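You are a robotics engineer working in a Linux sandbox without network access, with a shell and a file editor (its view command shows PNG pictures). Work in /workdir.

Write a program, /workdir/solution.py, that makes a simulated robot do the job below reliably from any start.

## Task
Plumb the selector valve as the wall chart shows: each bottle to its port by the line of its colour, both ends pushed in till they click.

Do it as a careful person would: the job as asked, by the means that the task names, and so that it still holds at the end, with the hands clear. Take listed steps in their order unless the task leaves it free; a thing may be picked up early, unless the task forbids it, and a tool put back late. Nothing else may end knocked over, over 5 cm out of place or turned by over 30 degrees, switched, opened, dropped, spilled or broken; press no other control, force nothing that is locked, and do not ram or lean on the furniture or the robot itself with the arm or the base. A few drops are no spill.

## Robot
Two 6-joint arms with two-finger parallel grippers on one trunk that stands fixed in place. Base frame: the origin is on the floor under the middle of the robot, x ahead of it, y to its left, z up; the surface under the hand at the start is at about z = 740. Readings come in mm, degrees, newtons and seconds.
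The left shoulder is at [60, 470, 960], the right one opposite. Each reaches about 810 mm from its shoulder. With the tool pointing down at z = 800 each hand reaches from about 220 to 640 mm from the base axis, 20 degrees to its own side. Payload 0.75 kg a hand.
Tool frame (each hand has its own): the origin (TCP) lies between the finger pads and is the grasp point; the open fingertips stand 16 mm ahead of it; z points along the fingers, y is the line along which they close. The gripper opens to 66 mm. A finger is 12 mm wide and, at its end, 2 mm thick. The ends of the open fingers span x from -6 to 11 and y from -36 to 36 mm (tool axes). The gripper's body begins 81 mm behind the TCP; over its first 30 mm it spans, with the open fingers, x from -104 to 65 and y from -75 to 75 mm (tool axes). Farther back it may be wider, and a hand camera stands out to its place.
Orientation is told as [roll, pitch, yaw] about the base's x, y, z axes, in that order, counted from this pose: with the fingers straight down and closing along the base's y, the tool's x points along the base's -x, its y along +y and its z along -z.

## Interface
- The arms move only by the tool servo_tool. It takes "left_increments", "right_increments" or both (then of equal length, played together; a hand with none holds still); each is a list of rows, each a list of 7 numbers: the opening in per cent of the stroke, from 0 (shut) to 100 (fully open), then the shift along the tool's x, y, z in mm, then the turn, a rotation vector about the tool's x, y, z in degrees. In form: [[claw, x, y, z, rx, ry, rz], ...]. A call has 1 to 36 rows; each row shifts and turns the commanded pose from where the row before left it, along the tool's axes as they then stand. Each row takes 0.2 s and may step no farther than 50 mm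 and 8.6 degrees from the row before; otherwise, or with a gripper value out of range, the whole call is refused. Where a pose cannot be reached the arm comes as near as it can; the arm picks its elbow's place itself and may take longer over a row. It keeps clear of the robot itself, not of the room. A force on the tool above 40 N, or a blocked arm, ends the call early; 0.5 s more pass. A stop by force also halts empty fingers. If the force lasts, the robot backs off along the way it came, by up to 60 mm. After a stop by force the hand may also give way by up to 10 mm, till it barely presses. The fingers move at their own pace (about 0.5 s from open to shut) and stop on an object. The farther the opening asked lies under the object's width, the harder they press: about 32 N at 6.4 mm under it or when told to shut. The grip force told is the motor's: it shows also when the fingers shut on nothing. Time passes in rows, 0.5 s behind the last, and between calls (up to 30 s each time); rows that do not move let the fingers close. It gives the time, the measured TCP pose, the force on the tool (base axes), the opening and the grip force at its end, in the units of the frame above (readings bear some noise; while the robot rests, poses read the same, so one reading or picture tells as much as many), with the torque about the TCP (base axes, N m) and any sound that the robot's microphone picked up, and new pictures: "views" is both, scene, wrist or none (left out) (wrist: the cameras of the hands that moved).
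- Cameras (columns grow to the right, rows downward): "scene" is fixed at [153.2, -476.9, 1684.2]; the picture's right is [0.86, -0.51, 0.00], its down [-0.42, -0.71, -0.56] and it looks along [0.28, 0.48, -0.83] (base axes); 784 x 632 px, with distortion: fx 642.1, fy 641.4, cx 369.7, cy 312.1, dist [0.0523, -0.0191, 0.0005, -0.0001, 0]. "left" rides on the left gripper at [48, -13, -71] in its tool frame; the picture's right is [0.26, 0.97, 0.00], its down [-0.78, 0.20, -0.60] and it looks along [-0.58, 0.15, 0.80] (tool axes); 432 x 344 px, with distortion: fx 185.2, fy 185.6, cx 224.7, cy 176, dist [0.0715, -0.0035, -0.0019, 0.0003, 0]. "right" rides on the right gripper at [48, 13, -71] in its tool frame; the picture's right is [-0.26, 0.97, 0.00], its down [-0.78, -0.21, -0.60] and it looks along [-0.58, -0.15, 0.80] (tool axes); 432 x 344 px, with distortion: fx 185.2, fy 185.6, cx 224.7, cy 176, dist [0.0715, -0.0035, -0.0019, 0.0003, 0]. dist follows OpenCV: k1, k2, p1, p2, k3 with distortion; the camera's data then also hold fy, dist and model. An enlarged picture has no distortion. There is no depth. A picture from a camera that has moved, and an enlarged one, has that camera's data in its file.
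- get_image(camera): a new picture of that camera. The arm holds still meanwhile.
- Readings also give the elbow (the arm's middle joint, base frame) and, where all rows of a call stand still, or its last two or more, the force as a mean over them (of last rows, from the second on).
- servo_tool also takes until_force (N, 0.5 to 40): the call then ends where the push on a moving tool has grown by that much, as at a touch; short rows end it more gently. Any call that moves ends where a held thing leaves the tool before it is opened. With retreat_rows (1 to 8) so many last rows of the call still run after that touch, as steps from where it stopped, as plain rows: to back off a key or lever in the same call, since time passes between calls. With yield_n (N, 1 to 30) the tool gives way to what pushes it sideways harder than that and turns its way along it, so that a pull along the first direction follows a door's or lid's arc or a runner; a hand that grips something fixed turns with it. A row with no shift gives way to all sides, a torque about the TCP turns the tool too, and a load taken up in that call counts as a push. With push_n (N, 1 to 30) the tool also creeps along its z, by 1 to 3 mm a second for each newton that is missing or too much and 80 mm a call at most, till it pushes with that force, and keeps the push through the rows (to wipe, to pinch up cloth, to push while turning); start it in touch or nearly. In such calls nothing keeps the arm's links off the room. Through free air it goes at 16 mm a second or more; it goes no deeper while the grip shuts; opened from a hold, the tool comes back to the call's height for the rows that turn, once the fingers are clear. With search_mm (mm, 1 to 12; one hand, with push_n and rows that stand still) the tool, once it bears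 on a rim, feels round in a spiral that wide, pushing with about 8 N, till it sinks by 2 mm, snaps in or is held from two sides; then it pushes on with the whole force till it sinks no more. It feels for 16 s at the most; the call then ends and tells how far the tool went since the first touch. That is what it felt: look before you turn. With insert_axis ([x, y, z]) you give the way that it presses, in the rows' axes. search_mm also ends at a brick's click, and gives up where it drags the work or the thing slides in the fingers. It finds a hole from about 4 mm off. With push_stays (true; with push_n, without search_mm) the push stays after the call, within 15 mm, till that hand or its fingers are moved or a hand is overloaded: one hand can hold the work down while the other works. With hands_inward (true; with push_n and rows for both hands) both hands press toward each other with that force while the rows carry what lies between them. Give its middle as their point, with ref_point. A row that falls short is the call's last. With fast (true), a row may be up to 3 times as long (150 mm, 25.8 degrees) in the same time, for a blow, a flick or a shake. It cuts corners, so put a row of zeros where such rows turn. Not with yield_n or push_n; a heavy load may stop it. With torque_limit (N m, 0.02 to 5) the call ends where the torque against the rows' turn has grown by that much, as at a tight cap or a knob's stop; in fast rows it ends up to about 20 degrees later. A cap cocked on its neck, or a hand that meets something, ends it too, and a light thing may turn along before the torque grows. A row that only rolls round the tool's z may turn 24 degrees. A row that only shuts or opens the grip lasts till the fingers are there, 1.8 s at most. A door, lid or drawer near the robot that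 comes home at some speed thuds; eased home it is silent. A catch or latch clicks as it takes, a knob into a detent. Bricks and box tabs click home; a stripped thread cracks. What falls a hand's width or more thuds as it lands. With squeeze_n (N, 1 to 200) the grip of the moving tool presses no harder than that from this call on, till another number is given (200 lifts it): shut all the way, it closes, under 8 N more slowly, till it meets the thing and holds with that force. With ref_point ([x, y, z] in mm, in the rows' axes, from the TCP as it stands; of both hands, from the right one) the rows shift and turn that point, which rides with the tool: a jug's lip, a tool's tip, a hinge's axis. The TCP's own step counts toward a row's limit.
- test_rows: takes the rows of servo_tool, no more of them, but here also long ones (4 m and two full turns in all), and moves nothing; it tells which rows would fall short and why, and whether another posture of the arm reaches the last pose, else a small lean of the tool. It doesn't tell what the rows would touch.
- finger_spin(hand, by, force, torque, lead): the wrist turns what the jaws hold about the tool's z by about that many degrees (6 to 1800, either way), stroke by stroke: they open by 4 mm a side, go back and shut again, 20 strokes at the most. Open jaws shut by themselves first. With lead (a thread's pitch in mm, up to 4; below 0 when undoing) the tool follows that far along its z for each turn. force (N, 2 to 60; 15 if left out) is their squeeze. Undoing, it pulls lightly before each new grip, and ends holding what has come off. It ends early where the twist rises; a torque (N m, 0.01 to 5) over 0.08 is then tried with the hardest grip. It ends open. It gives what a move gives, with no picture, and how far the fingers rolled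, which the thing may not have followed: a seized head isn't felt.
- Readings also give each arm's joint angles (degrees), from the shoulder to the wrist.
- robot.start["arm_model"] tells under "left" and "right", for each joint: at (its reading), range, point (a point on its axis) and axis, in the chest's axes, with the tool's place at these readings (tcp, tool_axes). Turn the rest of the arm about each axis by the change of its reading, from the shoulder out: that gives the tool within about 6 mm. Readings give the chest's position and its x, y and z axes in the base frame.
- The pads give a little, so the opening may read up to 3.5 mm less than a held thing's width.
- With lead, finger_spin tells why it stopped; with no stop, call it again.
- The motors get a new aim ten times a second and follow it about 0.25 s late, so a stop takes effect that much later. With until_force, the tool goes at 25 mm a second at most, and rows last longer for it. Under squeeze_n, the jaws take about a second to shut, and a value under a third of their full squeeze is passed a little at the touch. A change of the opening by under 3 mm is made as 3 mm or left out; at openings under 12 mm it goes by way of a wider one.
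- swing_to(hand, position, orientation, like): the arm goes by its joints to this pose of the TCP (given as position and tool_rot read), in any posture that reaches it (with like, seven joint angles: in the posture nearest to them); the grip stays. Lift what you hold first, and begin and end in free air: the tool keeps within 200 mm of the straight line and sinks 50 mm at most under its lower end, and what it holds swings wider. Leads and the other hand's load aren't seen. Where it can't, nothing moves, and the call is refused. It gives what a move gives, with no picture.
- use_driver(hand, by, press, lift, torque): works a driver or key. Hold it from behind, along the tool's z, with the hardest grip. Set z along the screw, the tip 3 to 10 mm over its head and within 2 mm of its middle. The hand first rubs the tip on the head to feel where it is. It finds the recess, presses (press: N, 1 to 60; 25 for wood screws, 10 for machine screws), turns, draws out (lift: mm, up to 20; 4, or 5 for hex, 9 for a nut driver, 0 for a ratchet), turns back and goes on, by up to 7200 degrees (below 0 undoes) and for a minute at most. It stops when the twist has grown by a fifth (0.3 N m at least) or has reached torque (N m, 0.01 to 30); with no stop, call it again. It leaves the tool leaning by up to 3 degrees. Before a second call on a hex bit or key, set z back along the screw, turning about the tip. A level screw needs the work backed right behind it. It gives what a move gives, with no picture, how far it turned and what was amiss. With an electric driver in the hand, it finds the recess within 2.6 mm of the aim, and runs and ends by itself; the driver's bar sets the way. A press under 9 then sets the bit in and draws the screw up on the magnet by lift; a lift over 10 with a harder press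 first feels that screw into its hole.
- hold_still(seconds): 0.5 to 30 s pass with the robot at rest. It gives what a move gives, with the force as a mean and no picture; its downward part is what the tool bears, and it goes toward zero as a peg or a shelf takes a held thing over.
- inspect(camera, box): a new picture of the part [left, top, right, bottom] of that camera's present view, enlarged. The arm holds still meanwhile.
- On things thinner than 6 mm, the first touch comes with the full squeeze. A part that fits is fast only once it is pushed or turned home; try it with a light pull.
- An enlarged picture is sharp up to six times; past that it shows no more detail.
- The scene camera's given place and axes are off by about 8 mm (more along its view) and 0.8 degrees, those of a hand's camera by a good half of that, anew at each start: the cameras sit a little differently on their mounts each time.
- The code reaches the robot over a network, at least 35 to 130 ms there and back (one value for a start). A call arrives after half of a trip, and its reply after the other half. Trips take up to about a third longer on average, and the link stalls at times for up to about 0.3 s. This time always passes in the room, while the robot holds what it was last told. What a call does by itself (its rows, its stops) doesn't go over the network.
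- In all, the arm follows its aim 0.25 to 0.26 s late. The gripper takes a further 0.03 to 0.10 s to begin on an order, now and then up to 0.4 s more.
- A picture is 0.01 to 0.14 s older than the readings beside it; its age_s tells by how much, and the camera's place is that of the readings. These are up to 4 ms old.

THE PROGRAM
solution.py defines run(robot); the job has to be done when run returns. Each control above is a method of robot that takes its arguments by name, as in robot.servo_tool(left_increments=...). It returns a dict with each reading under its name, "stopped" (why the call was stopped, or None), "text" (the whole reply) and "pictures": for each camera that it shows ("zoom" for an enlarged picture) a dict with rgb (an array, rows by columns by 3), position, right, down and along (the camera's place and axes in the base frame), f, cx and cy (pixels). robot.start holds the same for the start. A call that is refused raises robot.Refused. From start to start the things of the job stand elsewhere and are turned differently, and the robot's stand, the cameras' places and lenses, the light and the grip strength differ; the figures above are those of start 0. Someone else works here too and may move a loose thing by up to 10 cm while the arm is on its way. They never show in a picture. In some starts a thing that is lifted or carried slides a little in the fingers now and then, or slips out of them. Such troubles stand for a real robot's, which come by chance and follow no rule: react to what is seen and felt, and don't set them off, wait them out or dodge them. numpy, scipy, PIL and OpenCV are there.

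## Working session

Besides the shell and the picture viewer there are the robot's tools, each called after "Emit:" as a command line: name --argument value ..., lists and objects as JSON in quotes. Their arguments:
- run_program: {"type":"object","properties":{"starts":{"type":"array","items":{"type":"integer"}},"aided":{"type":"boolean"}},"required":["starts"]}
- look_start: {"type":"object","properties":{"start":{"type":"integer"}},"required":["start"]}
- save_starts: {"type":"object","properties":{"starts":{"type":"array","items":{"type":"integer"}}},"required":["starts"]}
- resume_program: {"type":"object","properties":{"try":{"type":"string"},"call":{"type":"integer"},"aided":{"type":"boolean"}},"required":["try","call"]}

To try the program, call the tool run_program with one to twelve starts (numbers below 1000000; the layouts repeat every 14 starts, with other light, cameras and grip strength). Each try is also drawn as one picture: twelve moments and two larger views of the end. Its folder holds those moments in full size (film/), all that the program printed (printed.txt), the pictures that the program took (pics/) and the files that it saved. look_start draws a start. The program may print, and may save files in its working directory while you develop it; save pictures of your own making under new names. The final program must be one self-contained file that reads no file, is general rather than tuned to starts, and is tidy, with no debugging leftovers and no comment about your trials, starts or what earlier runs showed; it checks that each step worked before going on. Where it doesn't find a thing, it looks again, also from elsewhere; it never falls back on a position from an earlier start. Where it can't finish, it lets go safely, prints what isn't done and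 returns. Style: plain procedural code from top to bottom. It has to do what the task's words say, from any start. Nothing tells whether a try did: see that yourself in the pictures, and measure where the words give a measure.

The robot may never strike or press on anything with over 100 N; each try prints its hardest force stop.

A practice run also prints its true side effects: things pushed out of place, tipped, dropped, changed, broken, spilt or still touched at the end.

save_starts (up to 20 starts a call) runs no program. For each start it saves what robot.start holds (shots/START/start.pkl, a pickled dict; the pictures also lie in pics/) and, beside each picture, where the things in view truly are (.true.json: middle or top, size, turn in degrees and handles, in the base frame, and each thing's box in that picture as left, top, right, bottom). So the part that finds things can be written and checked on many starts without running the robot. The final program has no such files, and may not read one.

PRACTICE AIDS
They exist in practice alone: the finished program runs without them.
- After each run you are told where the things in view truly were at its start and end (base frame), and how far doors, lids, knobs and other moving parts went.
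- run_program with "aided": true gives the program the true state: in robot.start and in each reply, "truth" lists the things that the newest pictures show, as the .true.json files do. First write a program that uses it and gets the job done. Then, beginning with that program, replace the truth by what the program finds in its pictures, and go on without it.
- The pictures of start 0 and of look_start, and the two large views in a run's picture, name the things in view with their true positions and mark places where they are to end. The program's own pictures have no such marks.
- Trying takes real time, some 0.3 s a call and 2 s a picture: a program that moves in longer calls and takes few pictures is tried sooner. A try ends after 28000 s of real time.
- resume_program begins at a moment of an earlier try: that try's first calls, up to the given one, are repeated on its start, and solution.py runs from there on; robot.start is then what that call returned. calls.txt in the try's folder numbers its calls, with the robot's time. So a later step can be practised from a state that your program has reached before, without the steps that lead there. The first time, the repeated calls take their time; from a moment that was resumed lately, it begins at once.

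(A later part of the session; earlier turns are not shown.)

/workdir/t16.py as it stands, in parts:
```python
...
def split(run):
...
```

Emit:
run_program --starts '[6012,6013,7005,7008,7019,7022,70000,700001,812345,923456,54321,98765]'

```text
start 6012: the program ran to its end; ended at 616 s after 472 calls; force stops 0; side effects: none; picture: runs/062_start6012/film.png
truly, at the start (base frame, mm): green line middle [255.0, -26.0, 743.0]; green connector middle [258.0, 214.0, 747.0], turned -10.0 degrees; green connector middle [258.0, -266.0, 747.0], turned -4.0 degrees; red line middle [307.0, -98.0, 743.0]; red connector middle [324.0, 138.0, 747.0], turned -20.0 degrees; red connector middle [333.0, -337.0, 747.0], turned 4.0 degrees; purple line middle [370.0, -65.0, 743.0]; purple connector middle [363.0, 176.0, 747.0], turned -5.0 degrees; purple connector middle [378.0, -306.0, 747.0], turned -3.0 degrees; yellow line middle [409.0, -60.0, 743.0]; yellow connector middle [409.0, 181.0, 747.0], turned -9.0 degrees; yellow connector middle [409.0, -301.0, 747.0], turned -8.0 degrees; blue line middle [457.0, -102.0, 743.0]; blue connector middle [459.0, 139.0, 747.0], turned -6.0 degrees; blue connector middle [453.0, -343.0, 747.0], turned -8.0 degrees; selector valve middle [567.0, -216.0, 797.0], turned -81.0 degrees
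truly, at the end (base frame, mm): green line middle [424.0, -98.0, 766.0]; green connector middle [505.0, 75.0, 779.0], turned 13.0 degrees; green connector middle [513.0, -269.0, 780.0], turned 107.0 degrees; red line middle [425.0, -7.0, 767.0]; red connector middle [510.0, 174.0, 780.0], turned -84.0 degrees; red connector middle [498.0, -185.0, 780.0], turned -178.0 degrees; purple line middle [389.0, -130.0, 755.0]; purple connector middle [501.0, -25.0, 780.0], turned -91.0 degrees; purple connector middle [506.0, -227.0, 780.0], turned 108.0 degrees; yellow line middle [394.0, -8.0, 755.0]; yellow connector middle [508.0, 125.0, 780.0], turned -35.0 degrees; yellow connector middle [491.0, -142.0, 779.0], turned -156.0 degrees; blue line middle [426.0, -149.0, 757.0]; blue connector middle [504.0, 24.0, 780.0], turned -87.0 degrees; blue connector middle [519.0, -311.0, 780.0], turned 92.0 degrees; selector valve middle [569.0, -216.0, 797.0], turned -80.0 degrees
all five lines are plugged in at both ends

start 6013: the program ran to its end; ended at 594 s after 468 calls; force stops 0; side effects: none; picture: runs/062_start6013/film.png
truly, at the start (base frame, mm): green line middle [233.0, 51.0, 743.0]; green connector middle [232.0, 291.0, 747.0], turned -4.0 degrees; green connector middle [235.0, -190.0, 747.0], turned -8.0 degrees; red line middle [281.0, 112.0, 743.0]; red connector middle [282.0, 353.0, 747.0], turned -13.0 degrees; red connector middle [281.0, -129.0, 747.0], turned -6.0 degrees; purple line middle [311.0, 75.0, 743.0]; purple connector middle [313.0, 315.0, 747.0], turned -8.0 degrees; purple connector middle [310.0, -166.0, 747.0], turned -5.0 degrees; yellow line middle [345.0, 71.0, 743.0]; yellow connector middle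 [349.0, 312.0, 747.0], turned -8.0 degrees; yellow connector middle [342.0, -169.0, 747.0], turned -7.0 degrees; blue line middle [388.0, 84.0, 743.0]; blue connector middle [392.0, 325.0, 747.0], turned -6.0 degrees; blue connector middle [384.0, -157.0, 747.0], turned -8.0 degrees; bottle station middle [510.0, 236.0, 826.0], turned -90.0 degrees
truly, at the end (base frame, mm): green line middle [409.0, 54.0, 767.0]; green connector middle [446.0, 236.0, 780.0], turned -66.0 degrees; green connector middle [534.0, -102.0, 779.0], turned 156.0 degrees; red line middle [401.0, 147.0, 772.0]; red connector middle [446.0, 336.0, 780.0], turned 89.0 degrees; red connector middle [513.0, -19.0, 780.0], turned -75.0 degrees; purple line middle [374.0, 15.0, 755.0]; purple connector middle [446.0, 136.0, 780.0], turned 51.0 degrees; purple connector middle [522.0, -61.0, 780.0], turned -76.0 degrees; yellow line middle [371.0, 140.0, 756.0]; yellow connector middle [446.0, 286.0, 780.0], turned 9.0 degrees; yellow connector middle [502.0, 23.0, 780.0], turned -81.0 degrees; blue line middle [415.0, 5.0, 757.0]; blue connector middle [446.0, 186.0, 780.0], turned -80.0 degrees; blue connector middle [544.0, -144.0, 780.0], turned -117.0 degrees; bottle station middle [510.0, 236.0, 826.0], turned -90.0 degrees
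all five lines are plugged in at both ends

start 7005: the program ran to its end; ended at 610 s after 488 calls; force stops 0; side effects: none; picture: runs/062_start7005/film.png
truly, at the start (base frame, mm): green line middle [273.0, 28.0, 743.0]; green connector middle [269.0, 269.0, 747.0], turned -3.0 degrees; green connector middle [277.0, -213.0, 747.0], turned -10.0 degrees; red line middle [298.0, -41.0, 743.0]; red connector middle [261.0, 197.0, 747.0], turned 5.0 degrees; red connector middle [332.0, -280.0, 747.0], turned 7.0 degrees; purple line middle [371.0, 36.0, 743.0]; purple connector middle [365.0, 277.0, 747.0], turned -6.0 degrees; purple connector middle [377.0, -204.0, 747.0], turned -3.0 degrees; yellow line middle [409.0, -27.0, 743.0]; yellow connector middle [414.0, 214.0, 747.0], turned -3.0 degrees; yellow connector middle [406.0, -267.0, 747.0], turned -1.0 degrees; blue line middle [426.0, 37.0, 743.0]; blue connector middle [428.0, 278.0, 747.0], turned -5.0 degrees; blue connector middle [420.0, -204.0, 747.0], turned -6.0 degrees; selector valve middle [561.0, -166.0, 797.0], turned -97.0 degrees
truly, at the end (base frame, mm): green line middle [442.0, -19.0, 763.0]; green connector middle [573.0, 121.0, 779.0], turned 9.0 degrees; green connector middle [492.0, -201.0, 780.0], turned 158.0 degrees; red line middle [458.0, 70.0, 763.0]; red connector middle [584.0, 221.0, 780.0], turned 61.0 degrees; red connector middle [503.0, -115.0, 780.0], turned -108.0 degrees; purple line middle [416.0, -38.0, 756.0]; purple connector middle [563.0, 22.0, 780.0], turned -93.0 degrees; purple connector middle [498.0, -158.0, 780.0], turned -105.0 degrees; yellow line middle [435.0, 69.0, 755.0]; yellow connector middle [578.0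, 171.0, 780.0], turned 25.0 degrees; yellow connector middle [508.0, -73.0, 780.0], turned -114.0 degrees; blue line middle [435.0, -67.0, 756.0]; blue connector middle [568.0, 72.0, 780.0], turned -90.0 degrees; blue connector middle [487.0, -243.0, 780.0], turned -130.0 degrees; selector valve middle [562.0, -166.0, 797.0], turned -97.0 degrees
all five lines are plugged in at both ends

start 7008: the program ran to its end; ended at 697 s after 529 calls; force stops 0; side effects: none; picture: runs/062_start7008/film.png
truly, at the start (base frame, mm): green line middle [236.0, 55.0, 743.0]; green connector middle [233.0, 296.0, 747.0], turned -4.0 degrees; green connector middle [238.0, -186.0, 747.0], turned -8.0 degrees; red line middle [265.0, 126.0, 743.0]; red connector middle [256.0, 367.0, 747.0], turned -10.0 degrees; red connector middle [274.0, -115.0, 747.0], turned -3.0 degrees; purple line middle [311.0, 42.0, 743.0]; purple connector middle [318.0, 282.0, 747.0], turned -9.0 degrees; purple connector middle [305.0, -199.0, 747.0], turned -6.0 degrees; yellow line middle [362.0, 112.0, 743.0]; yellow connector middle [358.0, 353.0, 747.0], turned -6.0 degrees; yellow connector middle [365.0, -128.0, 747.0], turned -5.0 degrees; blue line middle [457.0, 139.0, 743.0]; blue connector middle [469.0, 380.0, 747.0], turned -9.0 degrees; blue connector middle [444.0, -101.0, 747.0], turned -10.0 degrees; selector valve middle [577.0, -76.0, 797.0], turned -86.0 degrees
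truly, at the end (base frame, mm): green line middle [444.0, 50.0, 764.0]; green connector middle [555.0, 211.0, 779.0], turned 16.0 degrees; red line middle [443.0, 139.0, 763.0]; red connector middle [545.0, 311.0, 780.0], turned 85.0 degrees; red connector middle [513.0, -36.0, 779.0], turned -104.0 degrees; purple line middle [424.0, 27.0, 756.0]; purple connector middle [565.0, 112.0, 779.0], turned -71.0 degrees; purple connector middle [516.0, -79.0, 780.0], turned -122.0 degrees; yellow line middle [421.0, 136.0, 755.0]; yellow connector middle [550.0, 261.0, 780.0], turned -41.0 degrees; yellow connector middle [511.0, 7.0, 780.0], turned -87.0 degrees; blue line middle [447.0, 0.0, 756.0]; blue connector middle [560.0, 161.0, 779.0], turned -8.0 degrees; rotor plate middle [385.0, -515.0, 744.0], turned -90.0 degrees; selector valve middle [580.0, -75.0, 797.0], turned -87.0 degrees; bottle station middle [620.0, 218.0, 826.0], turned -84.0 degrees
all five lines are plugged in at both ends

start 7019: the program ran to its end; ended at 642 s after 483 calls; force stops 0; side effects: none; picture: runs/062_start7019/film.png
truly, at the start (base frame, mm): green line middle [273.0, 28.0, 743.0]; green connector middle [269.0, 269.0, 747.0], turned -3.0 degrees; green connector middle [277.0, -213.0, 747.0], turned -10.0 degrees; red line middle [298.0, -41.0, 743.0]; red connector middle [261.0, 197.0, 747.0], turned 5.0 degrees; red connector middle [332.0, -280.0, 747.0], turned 7.0 degrees; purple line middle [371.0, 36.0, 743.0]; purple connector middle [365.0, 277.0, 747.0], turned -6.0 degrees; purple connector middle [377.0, -204.0, 747.0], turned -3.0 degrees; yellow line middle [409.0, -27.0, 743.0]; yellow connector middle [414.0, 214.0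, 747.0], turned -3.0 degrees; yellow connector middle [406.0, -267.0, 747.0], turned -1.0 degrees; blue line middle [426.0, 37.0, 743.0]; blue connector middle [428.0, 278.0, 747.0], turned -5.0 degrees; blue connector middle [420.0, -204.0, 747.0], turned -6.0 degrees; selector valve middle [561.0, -166.0, 797.0], turned -97.0 degrees
truly, at the end (base frame, mm): green line middle [443.0, -20.0, 764.0]; green connector middle [574.0, 121.0, 780.0], turned -75.0 degrees; green connector middle [493.0, -201.0, 780.0], turned -157.0 degrees; red line middle [457.0, 68.0, 763.0]; red connector middle [583.0, 220.0, 780.0], turned 22.0 degrees; red connector middle [502.0, -116.0, 779.0], turned 179.0 degrees; purple line middle [415.0, -43.0, 756.0]; purple connector middle [563.0, 21.0, 780.0], turned -92.0 degrees; purple connector middle [498.0, -159.0, 779.0], turned -172.0 degrees; yellow line middle [435.0, 70.0, 755.0]; yellow connector middle [578.0, 171.0, 780.0], turned -9.0 degrees; yellow connector middle [508.0, -73.0, 780.0], turned -120.0 degrees; blue line middle [436.0, -69.0, 757.0]; blue connector middle [570.0, 71.0, 780.0], turned -94.0 degrees; blue connector middle [488.0, -244.0, 780.0], turned 126.0 degrees; selector valve middle [562.0, -166.0, 797.0], turned -97.0 degrees
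all five lines are plugged in at both ends

start 7022: the program ran to its end; ended at 769 s after 580 calls; force stops 0; side effects: none; picture: runs/062_start7022/film.png
truly, at the start (base frame, mm): green line middle [236.0, 55.0, 743.0]; green connector middle [233.0, 296.0, 747.0], turned -4.0 degrees; green connector middle [238.0, -186.0, 747.0], turned -8.0 degrees; red line middle [265.0, 126.0, 743.0]; red connector middle [257.0, 366.0, 747.0], turned -10.0 degrees; red connector middle [274.0, -115.0, 747.0], turned -3.0 degrees; purple line middle [311.0, 42.0, 743.0]; purple connector middle [318.0, 282.0, 747.0], turned -9.0 degrees; purple connector middle [304.0, -199.0, 747.0], turned -6.0 degrees; yellow line middle [362.0, 112.0, 743.0]; yellow connector middle [358.0, 353.0, 747.0], turned -6.0 degrees; yellow connector middle [365.0, -129.0, 747.0], turned -5.0 degrees; blue line middle [457.0, 139.0, 743.0]; blue connector middle [470.0, 380.0, 747.0], turned -9.0 degrees; blue connector middle [444.0, -101.0, 747.0], turned -10.0 degrees; selector valve middle [577.0, -76.0, 797.0], turned -86.0 degrees
truly, at the end (base frame, mm): green line middle [443.0, 52.0, 764.0]; green connector middle [556.0, 211.0, 780.0], turned -13.0 degrees; green connector middle [517.0, -120.0, 780.0], turned -113.0 degrees; red line middle [442.0, 140.0, 762.0]; red connector middle [545.0, 311.0, 779.0], turned 15.0 degrees; red connector middle [513.0, -34.0, 780.0], turned -95.0 degrees; purple line middle [424.0, 30.0, 756.0]; purple connector middle [566.0, 112.0, 780.0], turned -83.0 degrees; purple connector middle [516.0, -77.0, 779.0], turned -124.0 degrees; yellow line middle [422.0, 142.0, 755.0]; yellow connector middle [551.0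, 261.0, 780.0], turned -7.0 degrees; yellow connector middle [513.0, 8.0, 780.0], turned -88.0 degrees; blue line middle [446.0, 5.0, 758.0]; blue connector middle [561.0, 161.0, 780.0], turned 59.0 degrees; blue connector middle [519.0, -163.0, 780.0], turned -91.0 degrees; rotor plate middle [385.0, -515.0, 744.0], turned -90.0 degrees
all five lines are plugged in at both ends

start 70000: the program ran to its end; ended at 620 s after 482 calls; force stops 0; side effects: none; picture: runs/062_start70000/film.png
truly, at the start (base frame, mm): green line middle [237.0, 9.0, 743.0]; green connector middle [227.0, 250.0, 747.0], turned -2.0 degrees; green connector middle [248.0, -231.0, 747.0], turned -5.0 degrees; red line middle [272.0, -30.0, 743.0]; red connector middle [261.0, 210.0, 747.0], turned -10.0 degrees; red connector middle [283.0, -271.0, 747.0], turned -3.0 degrees; purple line middle [327.0, -22.0, 743.0]; purple connector middle [325.0, 219.0, 747.0], turned -7.0 degrees; purple connector middle [328.0, -263.0, 747.0], turned -4.0 degrees; yellow line middle [358.0, -55.0, 743.0]; yellow connector middle [356.0, 186.0, 747.0], turned -7.0 degrees; yellow connector middle [359.0, -295.0, 747.0], turned -6.0 degrees; blue line middle [395.0, -23.0, 743.0]; blue connector middle [392.0, 218.0, 747.0], turned -5.0 degrees; blue connector middle [397.0, -263.0, 747.0], turned -6.0 degrees; selector valve middle [601.0, -161.0, 797.0], turned -83.0 degrees
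truly, at the end (base frame, mm): green line middle [415.0, -73.0, 762.0]; green connector middle [482.0, 108.0, 779.0], turned 50.0 degrees; green connector middle [543.0, -212.0, 780.0], turned -128.0 degrees; red line middle [392.0, 8.0, 761.0]; red connector middle [434.0, 195.0, 780.0], turned -42.0 degrees; red connector middle [531.0, -127.0, 780.0], turned -140.0 degrees; purple line middle [417.0, -100.0, 757.0]; purple connector middle [529.0, 20.0, 780.0], turned -60.0 degrees; purple connector middle [537.0, -169.0, 780.0], turned -99.0 degrees; yellow line middle [384.0, -3.0, 755.0]; yellow connector middle [458.0, 151.0, 779.0], turned 23.0 degrees; yellow connector middle [525.0, -84.0, 780.0], turned -159.0 degrees; blue line middle [430.0, -117.0, 756.0]; blue connector middle [506.0, 63.0, 780.0], turned -58.0 degrees; blue connector middle [547.0, -254.0, 780.0], turned -79.0 degrees; bottle station middle [539.0, 138.0, 826.0], turned -62.0 degrees
all five lines are plugged in at both ends

start 700001: the program ran to its end; ended at 615 s after 492 calls; force stops 0; side effects: none; picture: runs/062_start700001/film.png
truly, at the start (base frame, mm): green line middle [223.0, -7.0, 743.0]; green connector middle [225.0, -248.0, 747.0], turned -8.0 degrees; red line middle [269.0, 36.0, 743.0]; red connector middle [273.0, 276.0, 747.0], turned -13.0 degrees; red connector middle [266.0, -205.0, 747.0], turned -6.0 degrees; purple line middle [305.0, 41.0, 743.0]; purple connector middle [306.0, 282.0, 747.0], turned -7.0 degrees; purple connector middle [305.0, -200.0, 747.0], turned -5.0 degrees; yellow line middle [354.0, -39.0, 743.0]; yellow connector middle [348.0, 202.0, 747.0], turned -5.0 degrees; yellow connector middle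 [361.0, -280.0, 747.0], turned -5.0 degrees; blue line middle [431.0, -11.0, 743.0]; blue connector middle [446.0, 229.0, 747.0], turned -9.0 degrees; blue connector middle [416.0, -252.0, 747.0], turned -11.0 degrees; bottle station middle [544.0, 148.0, 826.0], turned -81.0 degrees; selector valve middle [549.0, -137.0, 797.0], turned -75.0 degrees
truly, at the end (base frame, mm): green line middle [398.0, -36.0, 766.0]; green connector middle [481.0, 139.0, 780.0], turned 53.0 degrees; green connector middle [498.0, -195.0, 780.0], turned -26.0 degrees; red line middle [387.0, 51.0, 764.0]; red connector middle [464.0, 237.0, 780.0], turned -9.0 degrees; red connector middle [475.0, -112.0, 780.0], turned -173.0 degrees; purple line middle [375.0, -65.0, 756.0]; purple connector middle [496.0, 40.0, 780.0], turned -80.0 degrees; purple connector middle [487.0, -154.0, 779.0], turned -120.0 degrees; yellow line middle [362.0, 45.0, 755.0]; yellow connector middle [473.0, 188.0, 780.0], turned -5.0 degrees; yellow connector middle [464.0, -71.0, 780.0], turned -123.0 degrees; blue line middle [408.0, -87.0, 757.0]; blue connector middle [488.0, 89.0, 780.0], turned -45.0 degrees; blue connector middle [509.0, -236.0, 780.0], turned 110.0 degrees; bottle station middle [544.0, 148.0, 826.0], turned -81.0 degrees
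all five lines are plugged in at both ends

start 812345: the program ran to its end; ended at 650 s after 497 calls; force stops 0; side effects: none; picture: runs/062_start812345/film.png
truly, at the start (base frame, mm): green line middle [221.0, -35.0, 743.0]; green connector middle [200.0, 205.0, 747.0], turned 1.0 degrees; green connector middle [242.0, -275.0, 747.0], turned -3.0 degrees; red line middle [276.0, -46.0, 743.0]; red connector middle [265.0, 194.0, 747.0], turned -10.0 degrees; red connector middle [287.0, -287.0, 747.0], turned -3.0 degrees; purple line middle [311.0, -31.0, 743.0]; purple connector middle [296.0, 209.0, 747.0], turned -4.0 degrees; purple connector middle [326.0, -272.0, 747.0], turned -1.0 degrees; yellow line middle [359.0, -10.0, 743.0]; yellow connector middle [359.0, 231.0, 747.0], turned -9.0 degrees; yellow connector middle [359.0, -251.0, 747.0], turned -8.0 degrees; blue line middle [422.0, -60.0, 743.0]; blue connector middle [452.0, 179.0, 747.0], turned -13.0 degrees; blue connector middle [392.0, -299.0, 747.0], turned -14.0 degrees; selector valve middle [533.0, -176.0, 797.0], turned -110.0 degrees
truly, at the end (base frame, mm): green line middle [383.0, -17.0, 762.0]; green connector middle [504.0, 133.0, 780.0], turned -66.0 degrees; green connector middle [458.0, -194.0, 780.0], turned 171.0 degrees; red line middle [393.0, 65.0, 762.0]; red connector middle [486.0, 231.0, 780.0], turned -34.0 degrees; red connector middle [487.0, -114.0, 780.0], turned -152.0 degrees; purple line middle [381.0, -37.0, 758.0]; purple connector middle [523.0, 35.0, 780.0], turned -80.0 degrees; purple connector middle [472.0, -154.0, 780.0], turned -124.0 degrees; yellow line middle [385.0, 57.0, 756.0]; yellow connector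 middle [495.0, 181.0, 780.0], turned 14.0 degrees; yellow connector middle [502.0, -73.0, 780.0], turned -118.0 degrees; blue line middle [380.0, -63.0, 756.0]; blue connector middle [514.0, 83.0, 779.0], turned 9.0 degrees; blue connector middle [443.0, -235.0, 780.0], turned 149.0 degrees; selector valve middle [533.0, -176.0, 797.0], turned -110.0 degrees
all five lines are plugged in at both ends

start 923456: the program ran to its end; ended at 684 s after 532 calls; force stops 0; side effects: none; picture: runs/062_start923456/film.png
truly, at the start (base frame, mm): green line middle [216.0, 63.0, 743.0]; green connector middle [230.0, 304.0, 747.0], turned -8.0 degrees; green connector middle [202.0, -177.0, 747.0], turned -11.0 degrees; red line middle [276.0, 81.0, 743.0]; red connector middle [267.0, 322.0, 747.0], turned -10.0 degrees; red connector middle [285.0, -160.0, 747.0], turned -3.0 degrees; purple line middle [385.0, 40.0, 743.0]; purple connector middle [325.0, 260.0, 747.0], turned -15.0 degrees; purple connector middle [438.0, -186.0, 747.0], turned -12.0 degrees; yellow line middle [412.0, 102.0, 743.0]; yellow connector middle [364.0, 338.0, 747.0], turned 0.0 degrees; yellow connector middle [461.0, -133.0, 747.0], turned 5.0 degrees; blue line middle [382.0, 53.0, 744.0]; blue connector middle [437.0, 270.0, 747.0], turned -170.0 degrees; blue connector middle [345.0, -165.0, 747.0], turned -20.0 degrees; bottle station middle [588.0, 217.0, 826.0], turned -91.0 degrees
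truly, at the end (base frame, mm): green line middle [429.0, 57.0, 763.0]; green connector middle [524.0, 218.0, 779.0], turned 19.0 degrees; green connector middle [519.0, -112.0, 780.0], turned -57.0 degrees; red line middle [434.0, 149.0, 763.0]; red connector middle [525.0, 318.0, 780.0], turned 83.0 degrees; red connector middle [516.0, -26.0, 780.0], turned -88.0 degrees; purple line middle [401.0, 28.0, 755.0]; purple connector middle [521.0, 118.0, 780.0], turned -18.0 degrees; purple connector middle [517.0, -70.0, 780.0], turned -145.0 degrees; yellow line middle [427.0, 118.0, 756.0]; yellow connector middle [525.0, 268.0, 780.0], turned -47.0 degrees; yellow connector middle [514.0, 16.0, 780.0], turned -87.0 degrees; blue line middle [431.0, 18.0, 758.0]; blue connector middle [523.0, 168.0, 780.0], turned 14.0 degrees; blue connector middle [521.0, -155.0, 780.0], turned 142.0 degrees; rotor plate middle [385.0, -515.0, 744.0], turned -90.0 degrees
all five lines are plugged in at both ends

start 54321: the program ran to its end; ended at 637 s after 482 calls; force stops 0; side effects: none; picture: runs/062_start54321/film.png
truly, at the start (base frame, mm): green line middle [223.0, -7.0, 743.0]; green connector middle [222.0, 234.0, 747.0], turned -4.0 degrees; green connector middle [225.0, -248.0, 747.0], turned -8.0 degrees; red line middle [269.0, 35.0, 743.0]; red connector middle [273.0, 276.0, 747.0], turned -13.0 degrees; red connector middle [266.0, -205.0, 747.0], turned -6.0 degrees; purple line middle [305.0, 41.0, 743.0]; purple connector middle [306.0, 281.0, 747.0], turned -7.0 degrees; purple connector middle [305.0, -200.0, 747.0], turned -5.0 degrees; yellow line middle [354.0, -39.0, 743.0]; yellow connector middle [348.0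, 201.0, 747.0], turned -5.0 degrees; yellow connector middle [361.0, -280.0, 747.0], turned -5.0 degrees; blue line middle [431.0, -12.0, 743.0]; blue connector middle [446.0, 229.0, 747.0], turned -9.0 degrees; blue connector middle [416.0, -252.0, 747.0], turned -11.0 degrees; bottle station middle [544.0, 148.0, 826.0], turned -81.0 degrees
truly, at the end (base frame, mm): green line middle [398.0, -38.0, 766.0]; green connector middle [481.0, 138.0, 780.0], turned 47.0 degrees; green connector middle [498.0, -195.0, 780.0], turned -81.0 degrees; red line middle [388.0, 52.0, 764.0]; red connector middle [466.0, 237.0, 780.0], turned 30.0 degrees; red connector middle [476.0, -112.0, 780.0], turned -16.0 degrees; purple line middle [375.0, -65.0, 756.0]; purple connector middle [496.0, 40.0, 780.0], turned -76.0 degrees; purple connector middle [487.0, -154.0, 780.0], turned -90.0 degrees; yellow line middle [362.0, 45.0, 755.0]; yellow connector middle [473.0, 188.0, 779.0], turned -5.0 degrees; yellow connector middle [464.0, -71.0, 780.0], turned -152.0 degrees; blue line middle [407.0, -88.0, 757.0]; blue connector middle [487.0, 89.0, 780.0], turned -25.0 degrees; blue connector middle [509.0, -237.0, 780.0], turned 109.0 degrees; bottle station middle [544.0, 148.0, 826.0], turned -81.0 degrees
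all five lines are plugged in at both ends

start 98765: the program ran to its end; ended at 667 s after 507 calls; force stops 0; side effects: none; picture: runs/062_start98765/film.png
truly, at the start (base frame, mm): green line middle [221.0, -35.0, 743.0]; green connector middle [200.0, 205.0, 747.0], turned 1.0 degrees; green connector middle [242.0, -275.0, 747.0], turned -3.0 degrees; red line middle [276.0, -46.0, 743.0]; red connector middle [265.0, 194.0, 747.0], turned -10.0 degrees; red connector middle [287.0, -287.0, 747.0], turned -3.0 degrees; purple line middle [311.0, -31.0, 743.0]; purple connector middle [296.0, 209.0, 747.0], turned -4.0 degrees; purple connector middle [326.0, -272.0, 747.0], turned -1.0 degrees; yellow line middle [359.0, -10.0, 743.0]; yellow connector middle [359.0, 231.0, 747.0], turned -9.0 degrees; yellow connector middle [359.0, -251.0, 747.0], turned -8.0 degrees; blue line middle [422.0, -60.0, 743.0]; blue connector middle [452.0, 179.0, 747.0], turned -13.0 degrees; blue connector middle [392.0, -299.0, 747.0], turned -14.0 degrees; bottle station middle [568.0, 145.0, 826.0], turned -79.0 degrees
truly, at the end (base frame, mm): green line middle [384.0, -16.0, 762.0]; green connector middle [505.0, 133.0, 780.0], turned 87.0 degrees; green connector middle [460.0, -193.0, 780.0], turned -145.0 degrees; red line middle [394.0, 65.0, 762.0]; red connector middle [484.0, 231.0, 780.0], turned 63.0 degrees; red connector middle [491.0, -113.0, 779.0], turned -156.0 degrees; purple line middle [382.0, -37.0, 758.0]; purple connector middle [523.0, 34.0, 779.0], turned -72.0 degrees; purple connector middle [476.0, -153.0, 780.0], turned 163.0 degrees; yellow line middle [388.0, 56.0, 757.0]; yellow connector middle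 [495.0, 182.0, 780.0], turned 23.0 degrees; yellow connector middle [507.0, -73.0, 780.0], turned -114.0 degrees; blue line middle [380.0, -62.0, 756.0]; blue connector middle [513.0, 83.0, 780.0], turned -20.0 degrees; blue connector middle [445.0, -233.0, 780.0], turned 81.0 degrees; selector valve middle [536.0, -177.0, 797.0], turned -111.0 degrees
all five lines are plugged in at both ends
```

```bash
cd /workdir && for d in runs/062_*; do echo "$d: $(cat $d/printed.txt | tr '\n' '|')"; done; ls runs/062_start7008/pics | tail -24; ls runs/062_start7008/film; cat pm.py; cmp final.py solution.py && echo same
```

```text
runs/062_start54321: all five lines are plugged in at both ends|
runs/062_start6012: all five lines are plugged in at both ends|
runs/062_start6013: all five lines are plugged in at both ends|
runs/062_start70000: all five lines are plugged in at both ends|
runs/062_start700001: all five lines are plugged in at both ends|
runs/062_start7005: all five lines are plugged in at both ends|
runs/062_start7008: all five lines are plugged in at both ends|
runs/062_start7019: all five lines are plugged in at both ends|
runs/062_start7022: all five lines are plugged in at both ends|
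runs/062_start812345: all five lines are plugged in at both ends|
runs/062_start923456: all five lines are plugged in at both ends|
runs/062_start98765: all five lines are plugged in at both ends|
562_zoom.json
562_zoom.png
563_zoom.json
563_zoom.png
564_zoom.json
564_zoom.png
565_zoom.json
565_zoom.png
566_zoom.json
566_zoom.png
567_zoom.json
567_zoom.png
571_zoom.json
571_zoom.png
572_zoom.json
572_zoom.png
573_zoom.json
573_zoom.png
574_zoom.json
574_zoom.png
575_zoom.json
575_zoom.png
576_zoom.json
576_zoom.png
00_0s.png
01_22s.png
02_58s.png
03_81s.png
04_124s.png
05_157s.png
06_222s.png
07_277s.png
08_392s.png
09_485s.png
10_632s.png
11_697s.png
# usage: pm.py RUNDIR COLS WIDTH n...   montage of a run's pics -> view/m.png
import sys,glob
from PIL import Image,ImageDraw
d=glob.glob('/workdir/runs/'+sys.argv[1]+'*')[0]; cols=int(sys.argv[2]); w=int(sys.argv[3]); h=int(w*.8)
fs=[f for n in sys.argv[4:] for f in sorted(glob.glob(f'{d}/pics/{int(n):03d}_*.png'))]
W=Image.new('RGB',(cols*w,h*((len(fs)+cols-1)//cols)))
for i,f in enumerate(fs):
    im=Image.open(f).convert('RGB').resize((w,h),Image.LANCZOS); ImageDraw.Draw(im).text((4,4),f.split('/')[-1],fill=(255,255,0))
    W.paste(im,(w*(i%cols),h*(i//cols)))
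W.save('/workdir/view/m.png')
same
```

View /workdir/runs/062_start7008/film.png

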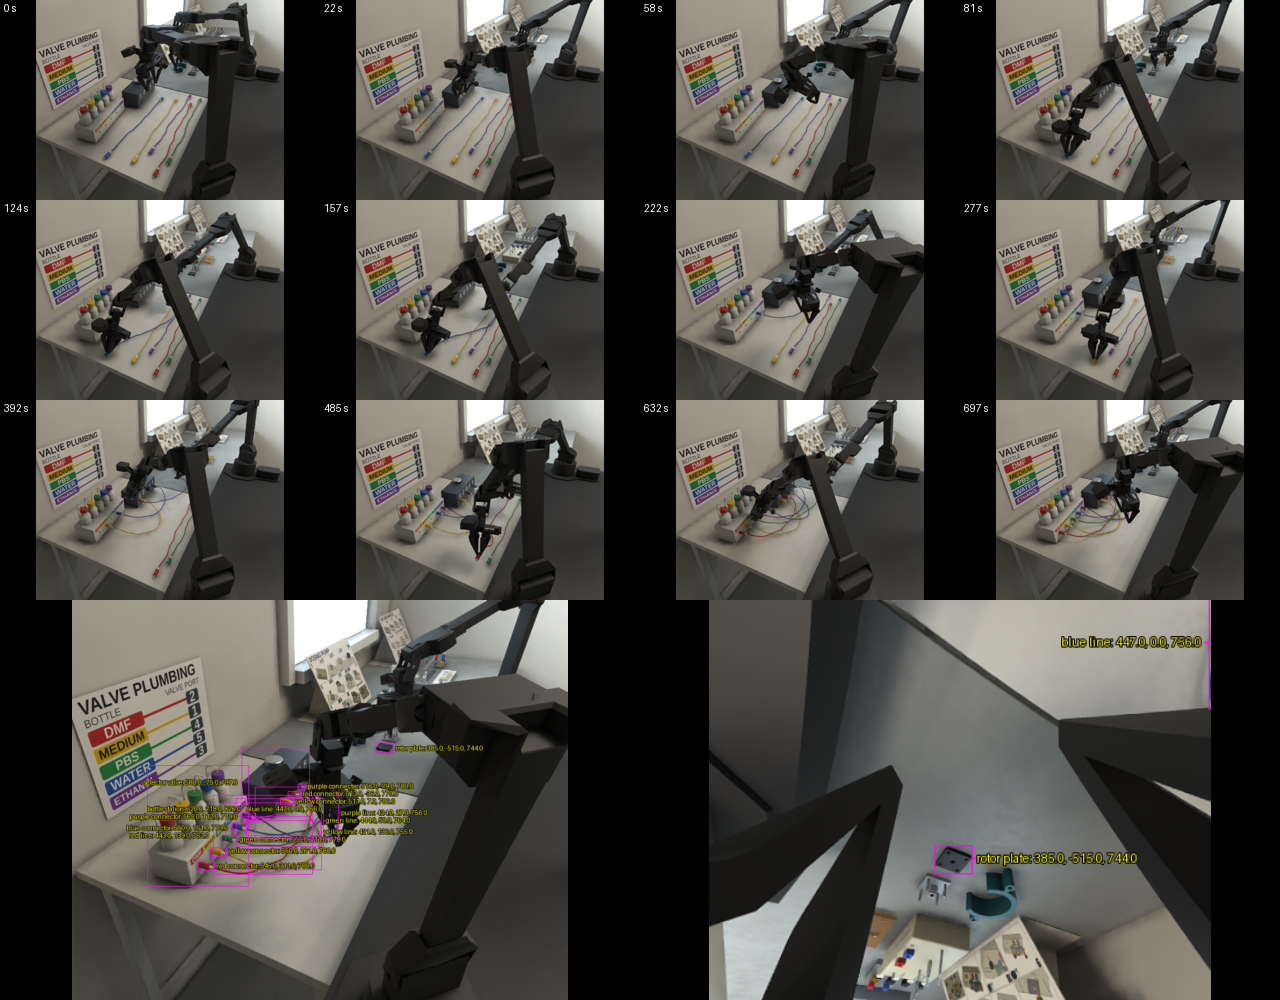

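```bash
cd /workdir && cat > t30.py <<'E'
import glob
from PIL import Image, ImageDraw
runs = sorted(glob.glob('runs/062_*'))
w, h = 400, 200
W = Image.new('RGB', (4 * w, 6 * h))
for i, d in enumerate(runs):
    fs = sorted(glob.glob(d + '/pics/*_zoom.png'))
    for k, f in enumerate((fs[-12], fs[-6])):
        im = Image.open(f).convert('RGB'); a, b = im.size
        im = im.crop((0, int(b * .22), a, int(b * .22) + a // 2)).resize((w, h), Image.LANCZOS)
        ImageDraw.Draw(im).text((4, 4), d.split('_')[-1] + ' ' + f.split('/')[-1], fill=(255, 255, 0))
        n = 2 * i + k
        W.paste(im, (w * (n % 4), h * (n // 4)))
W.save('view/m.png')
E
python t30.py
```

```text
(no output)
```

View /workdir/view/m.png

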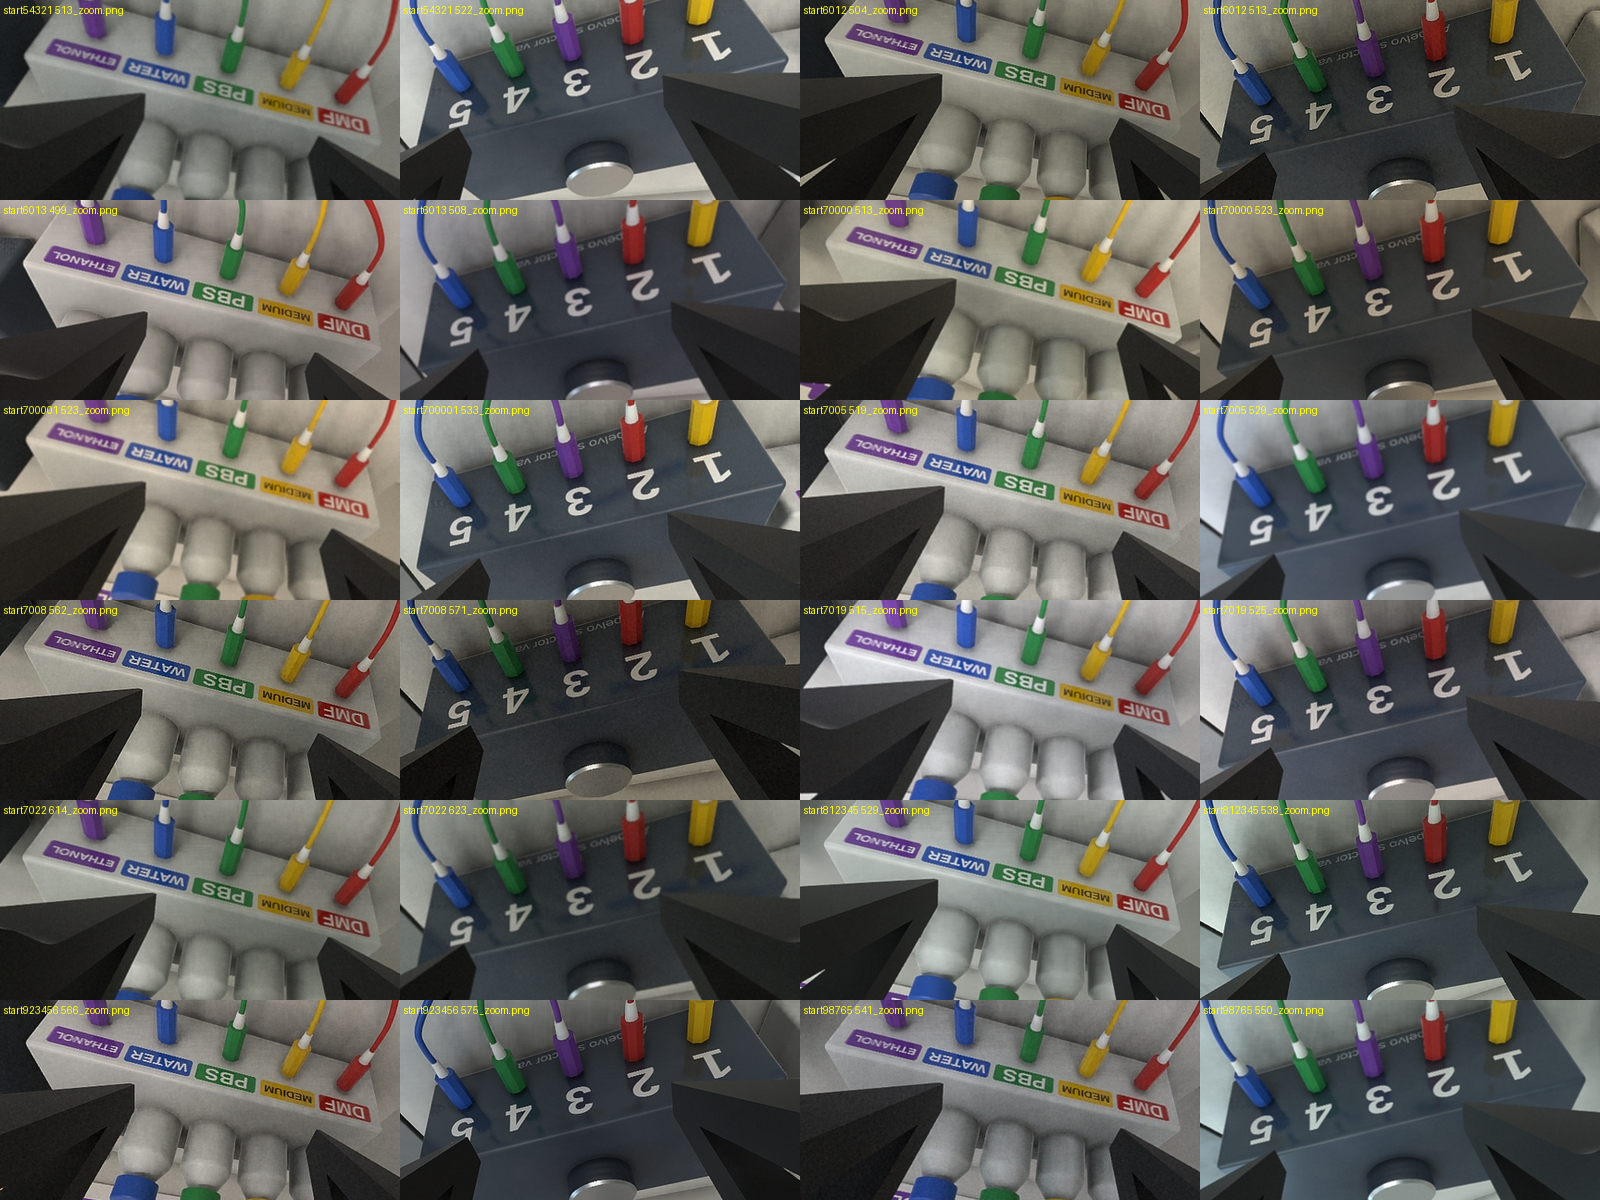

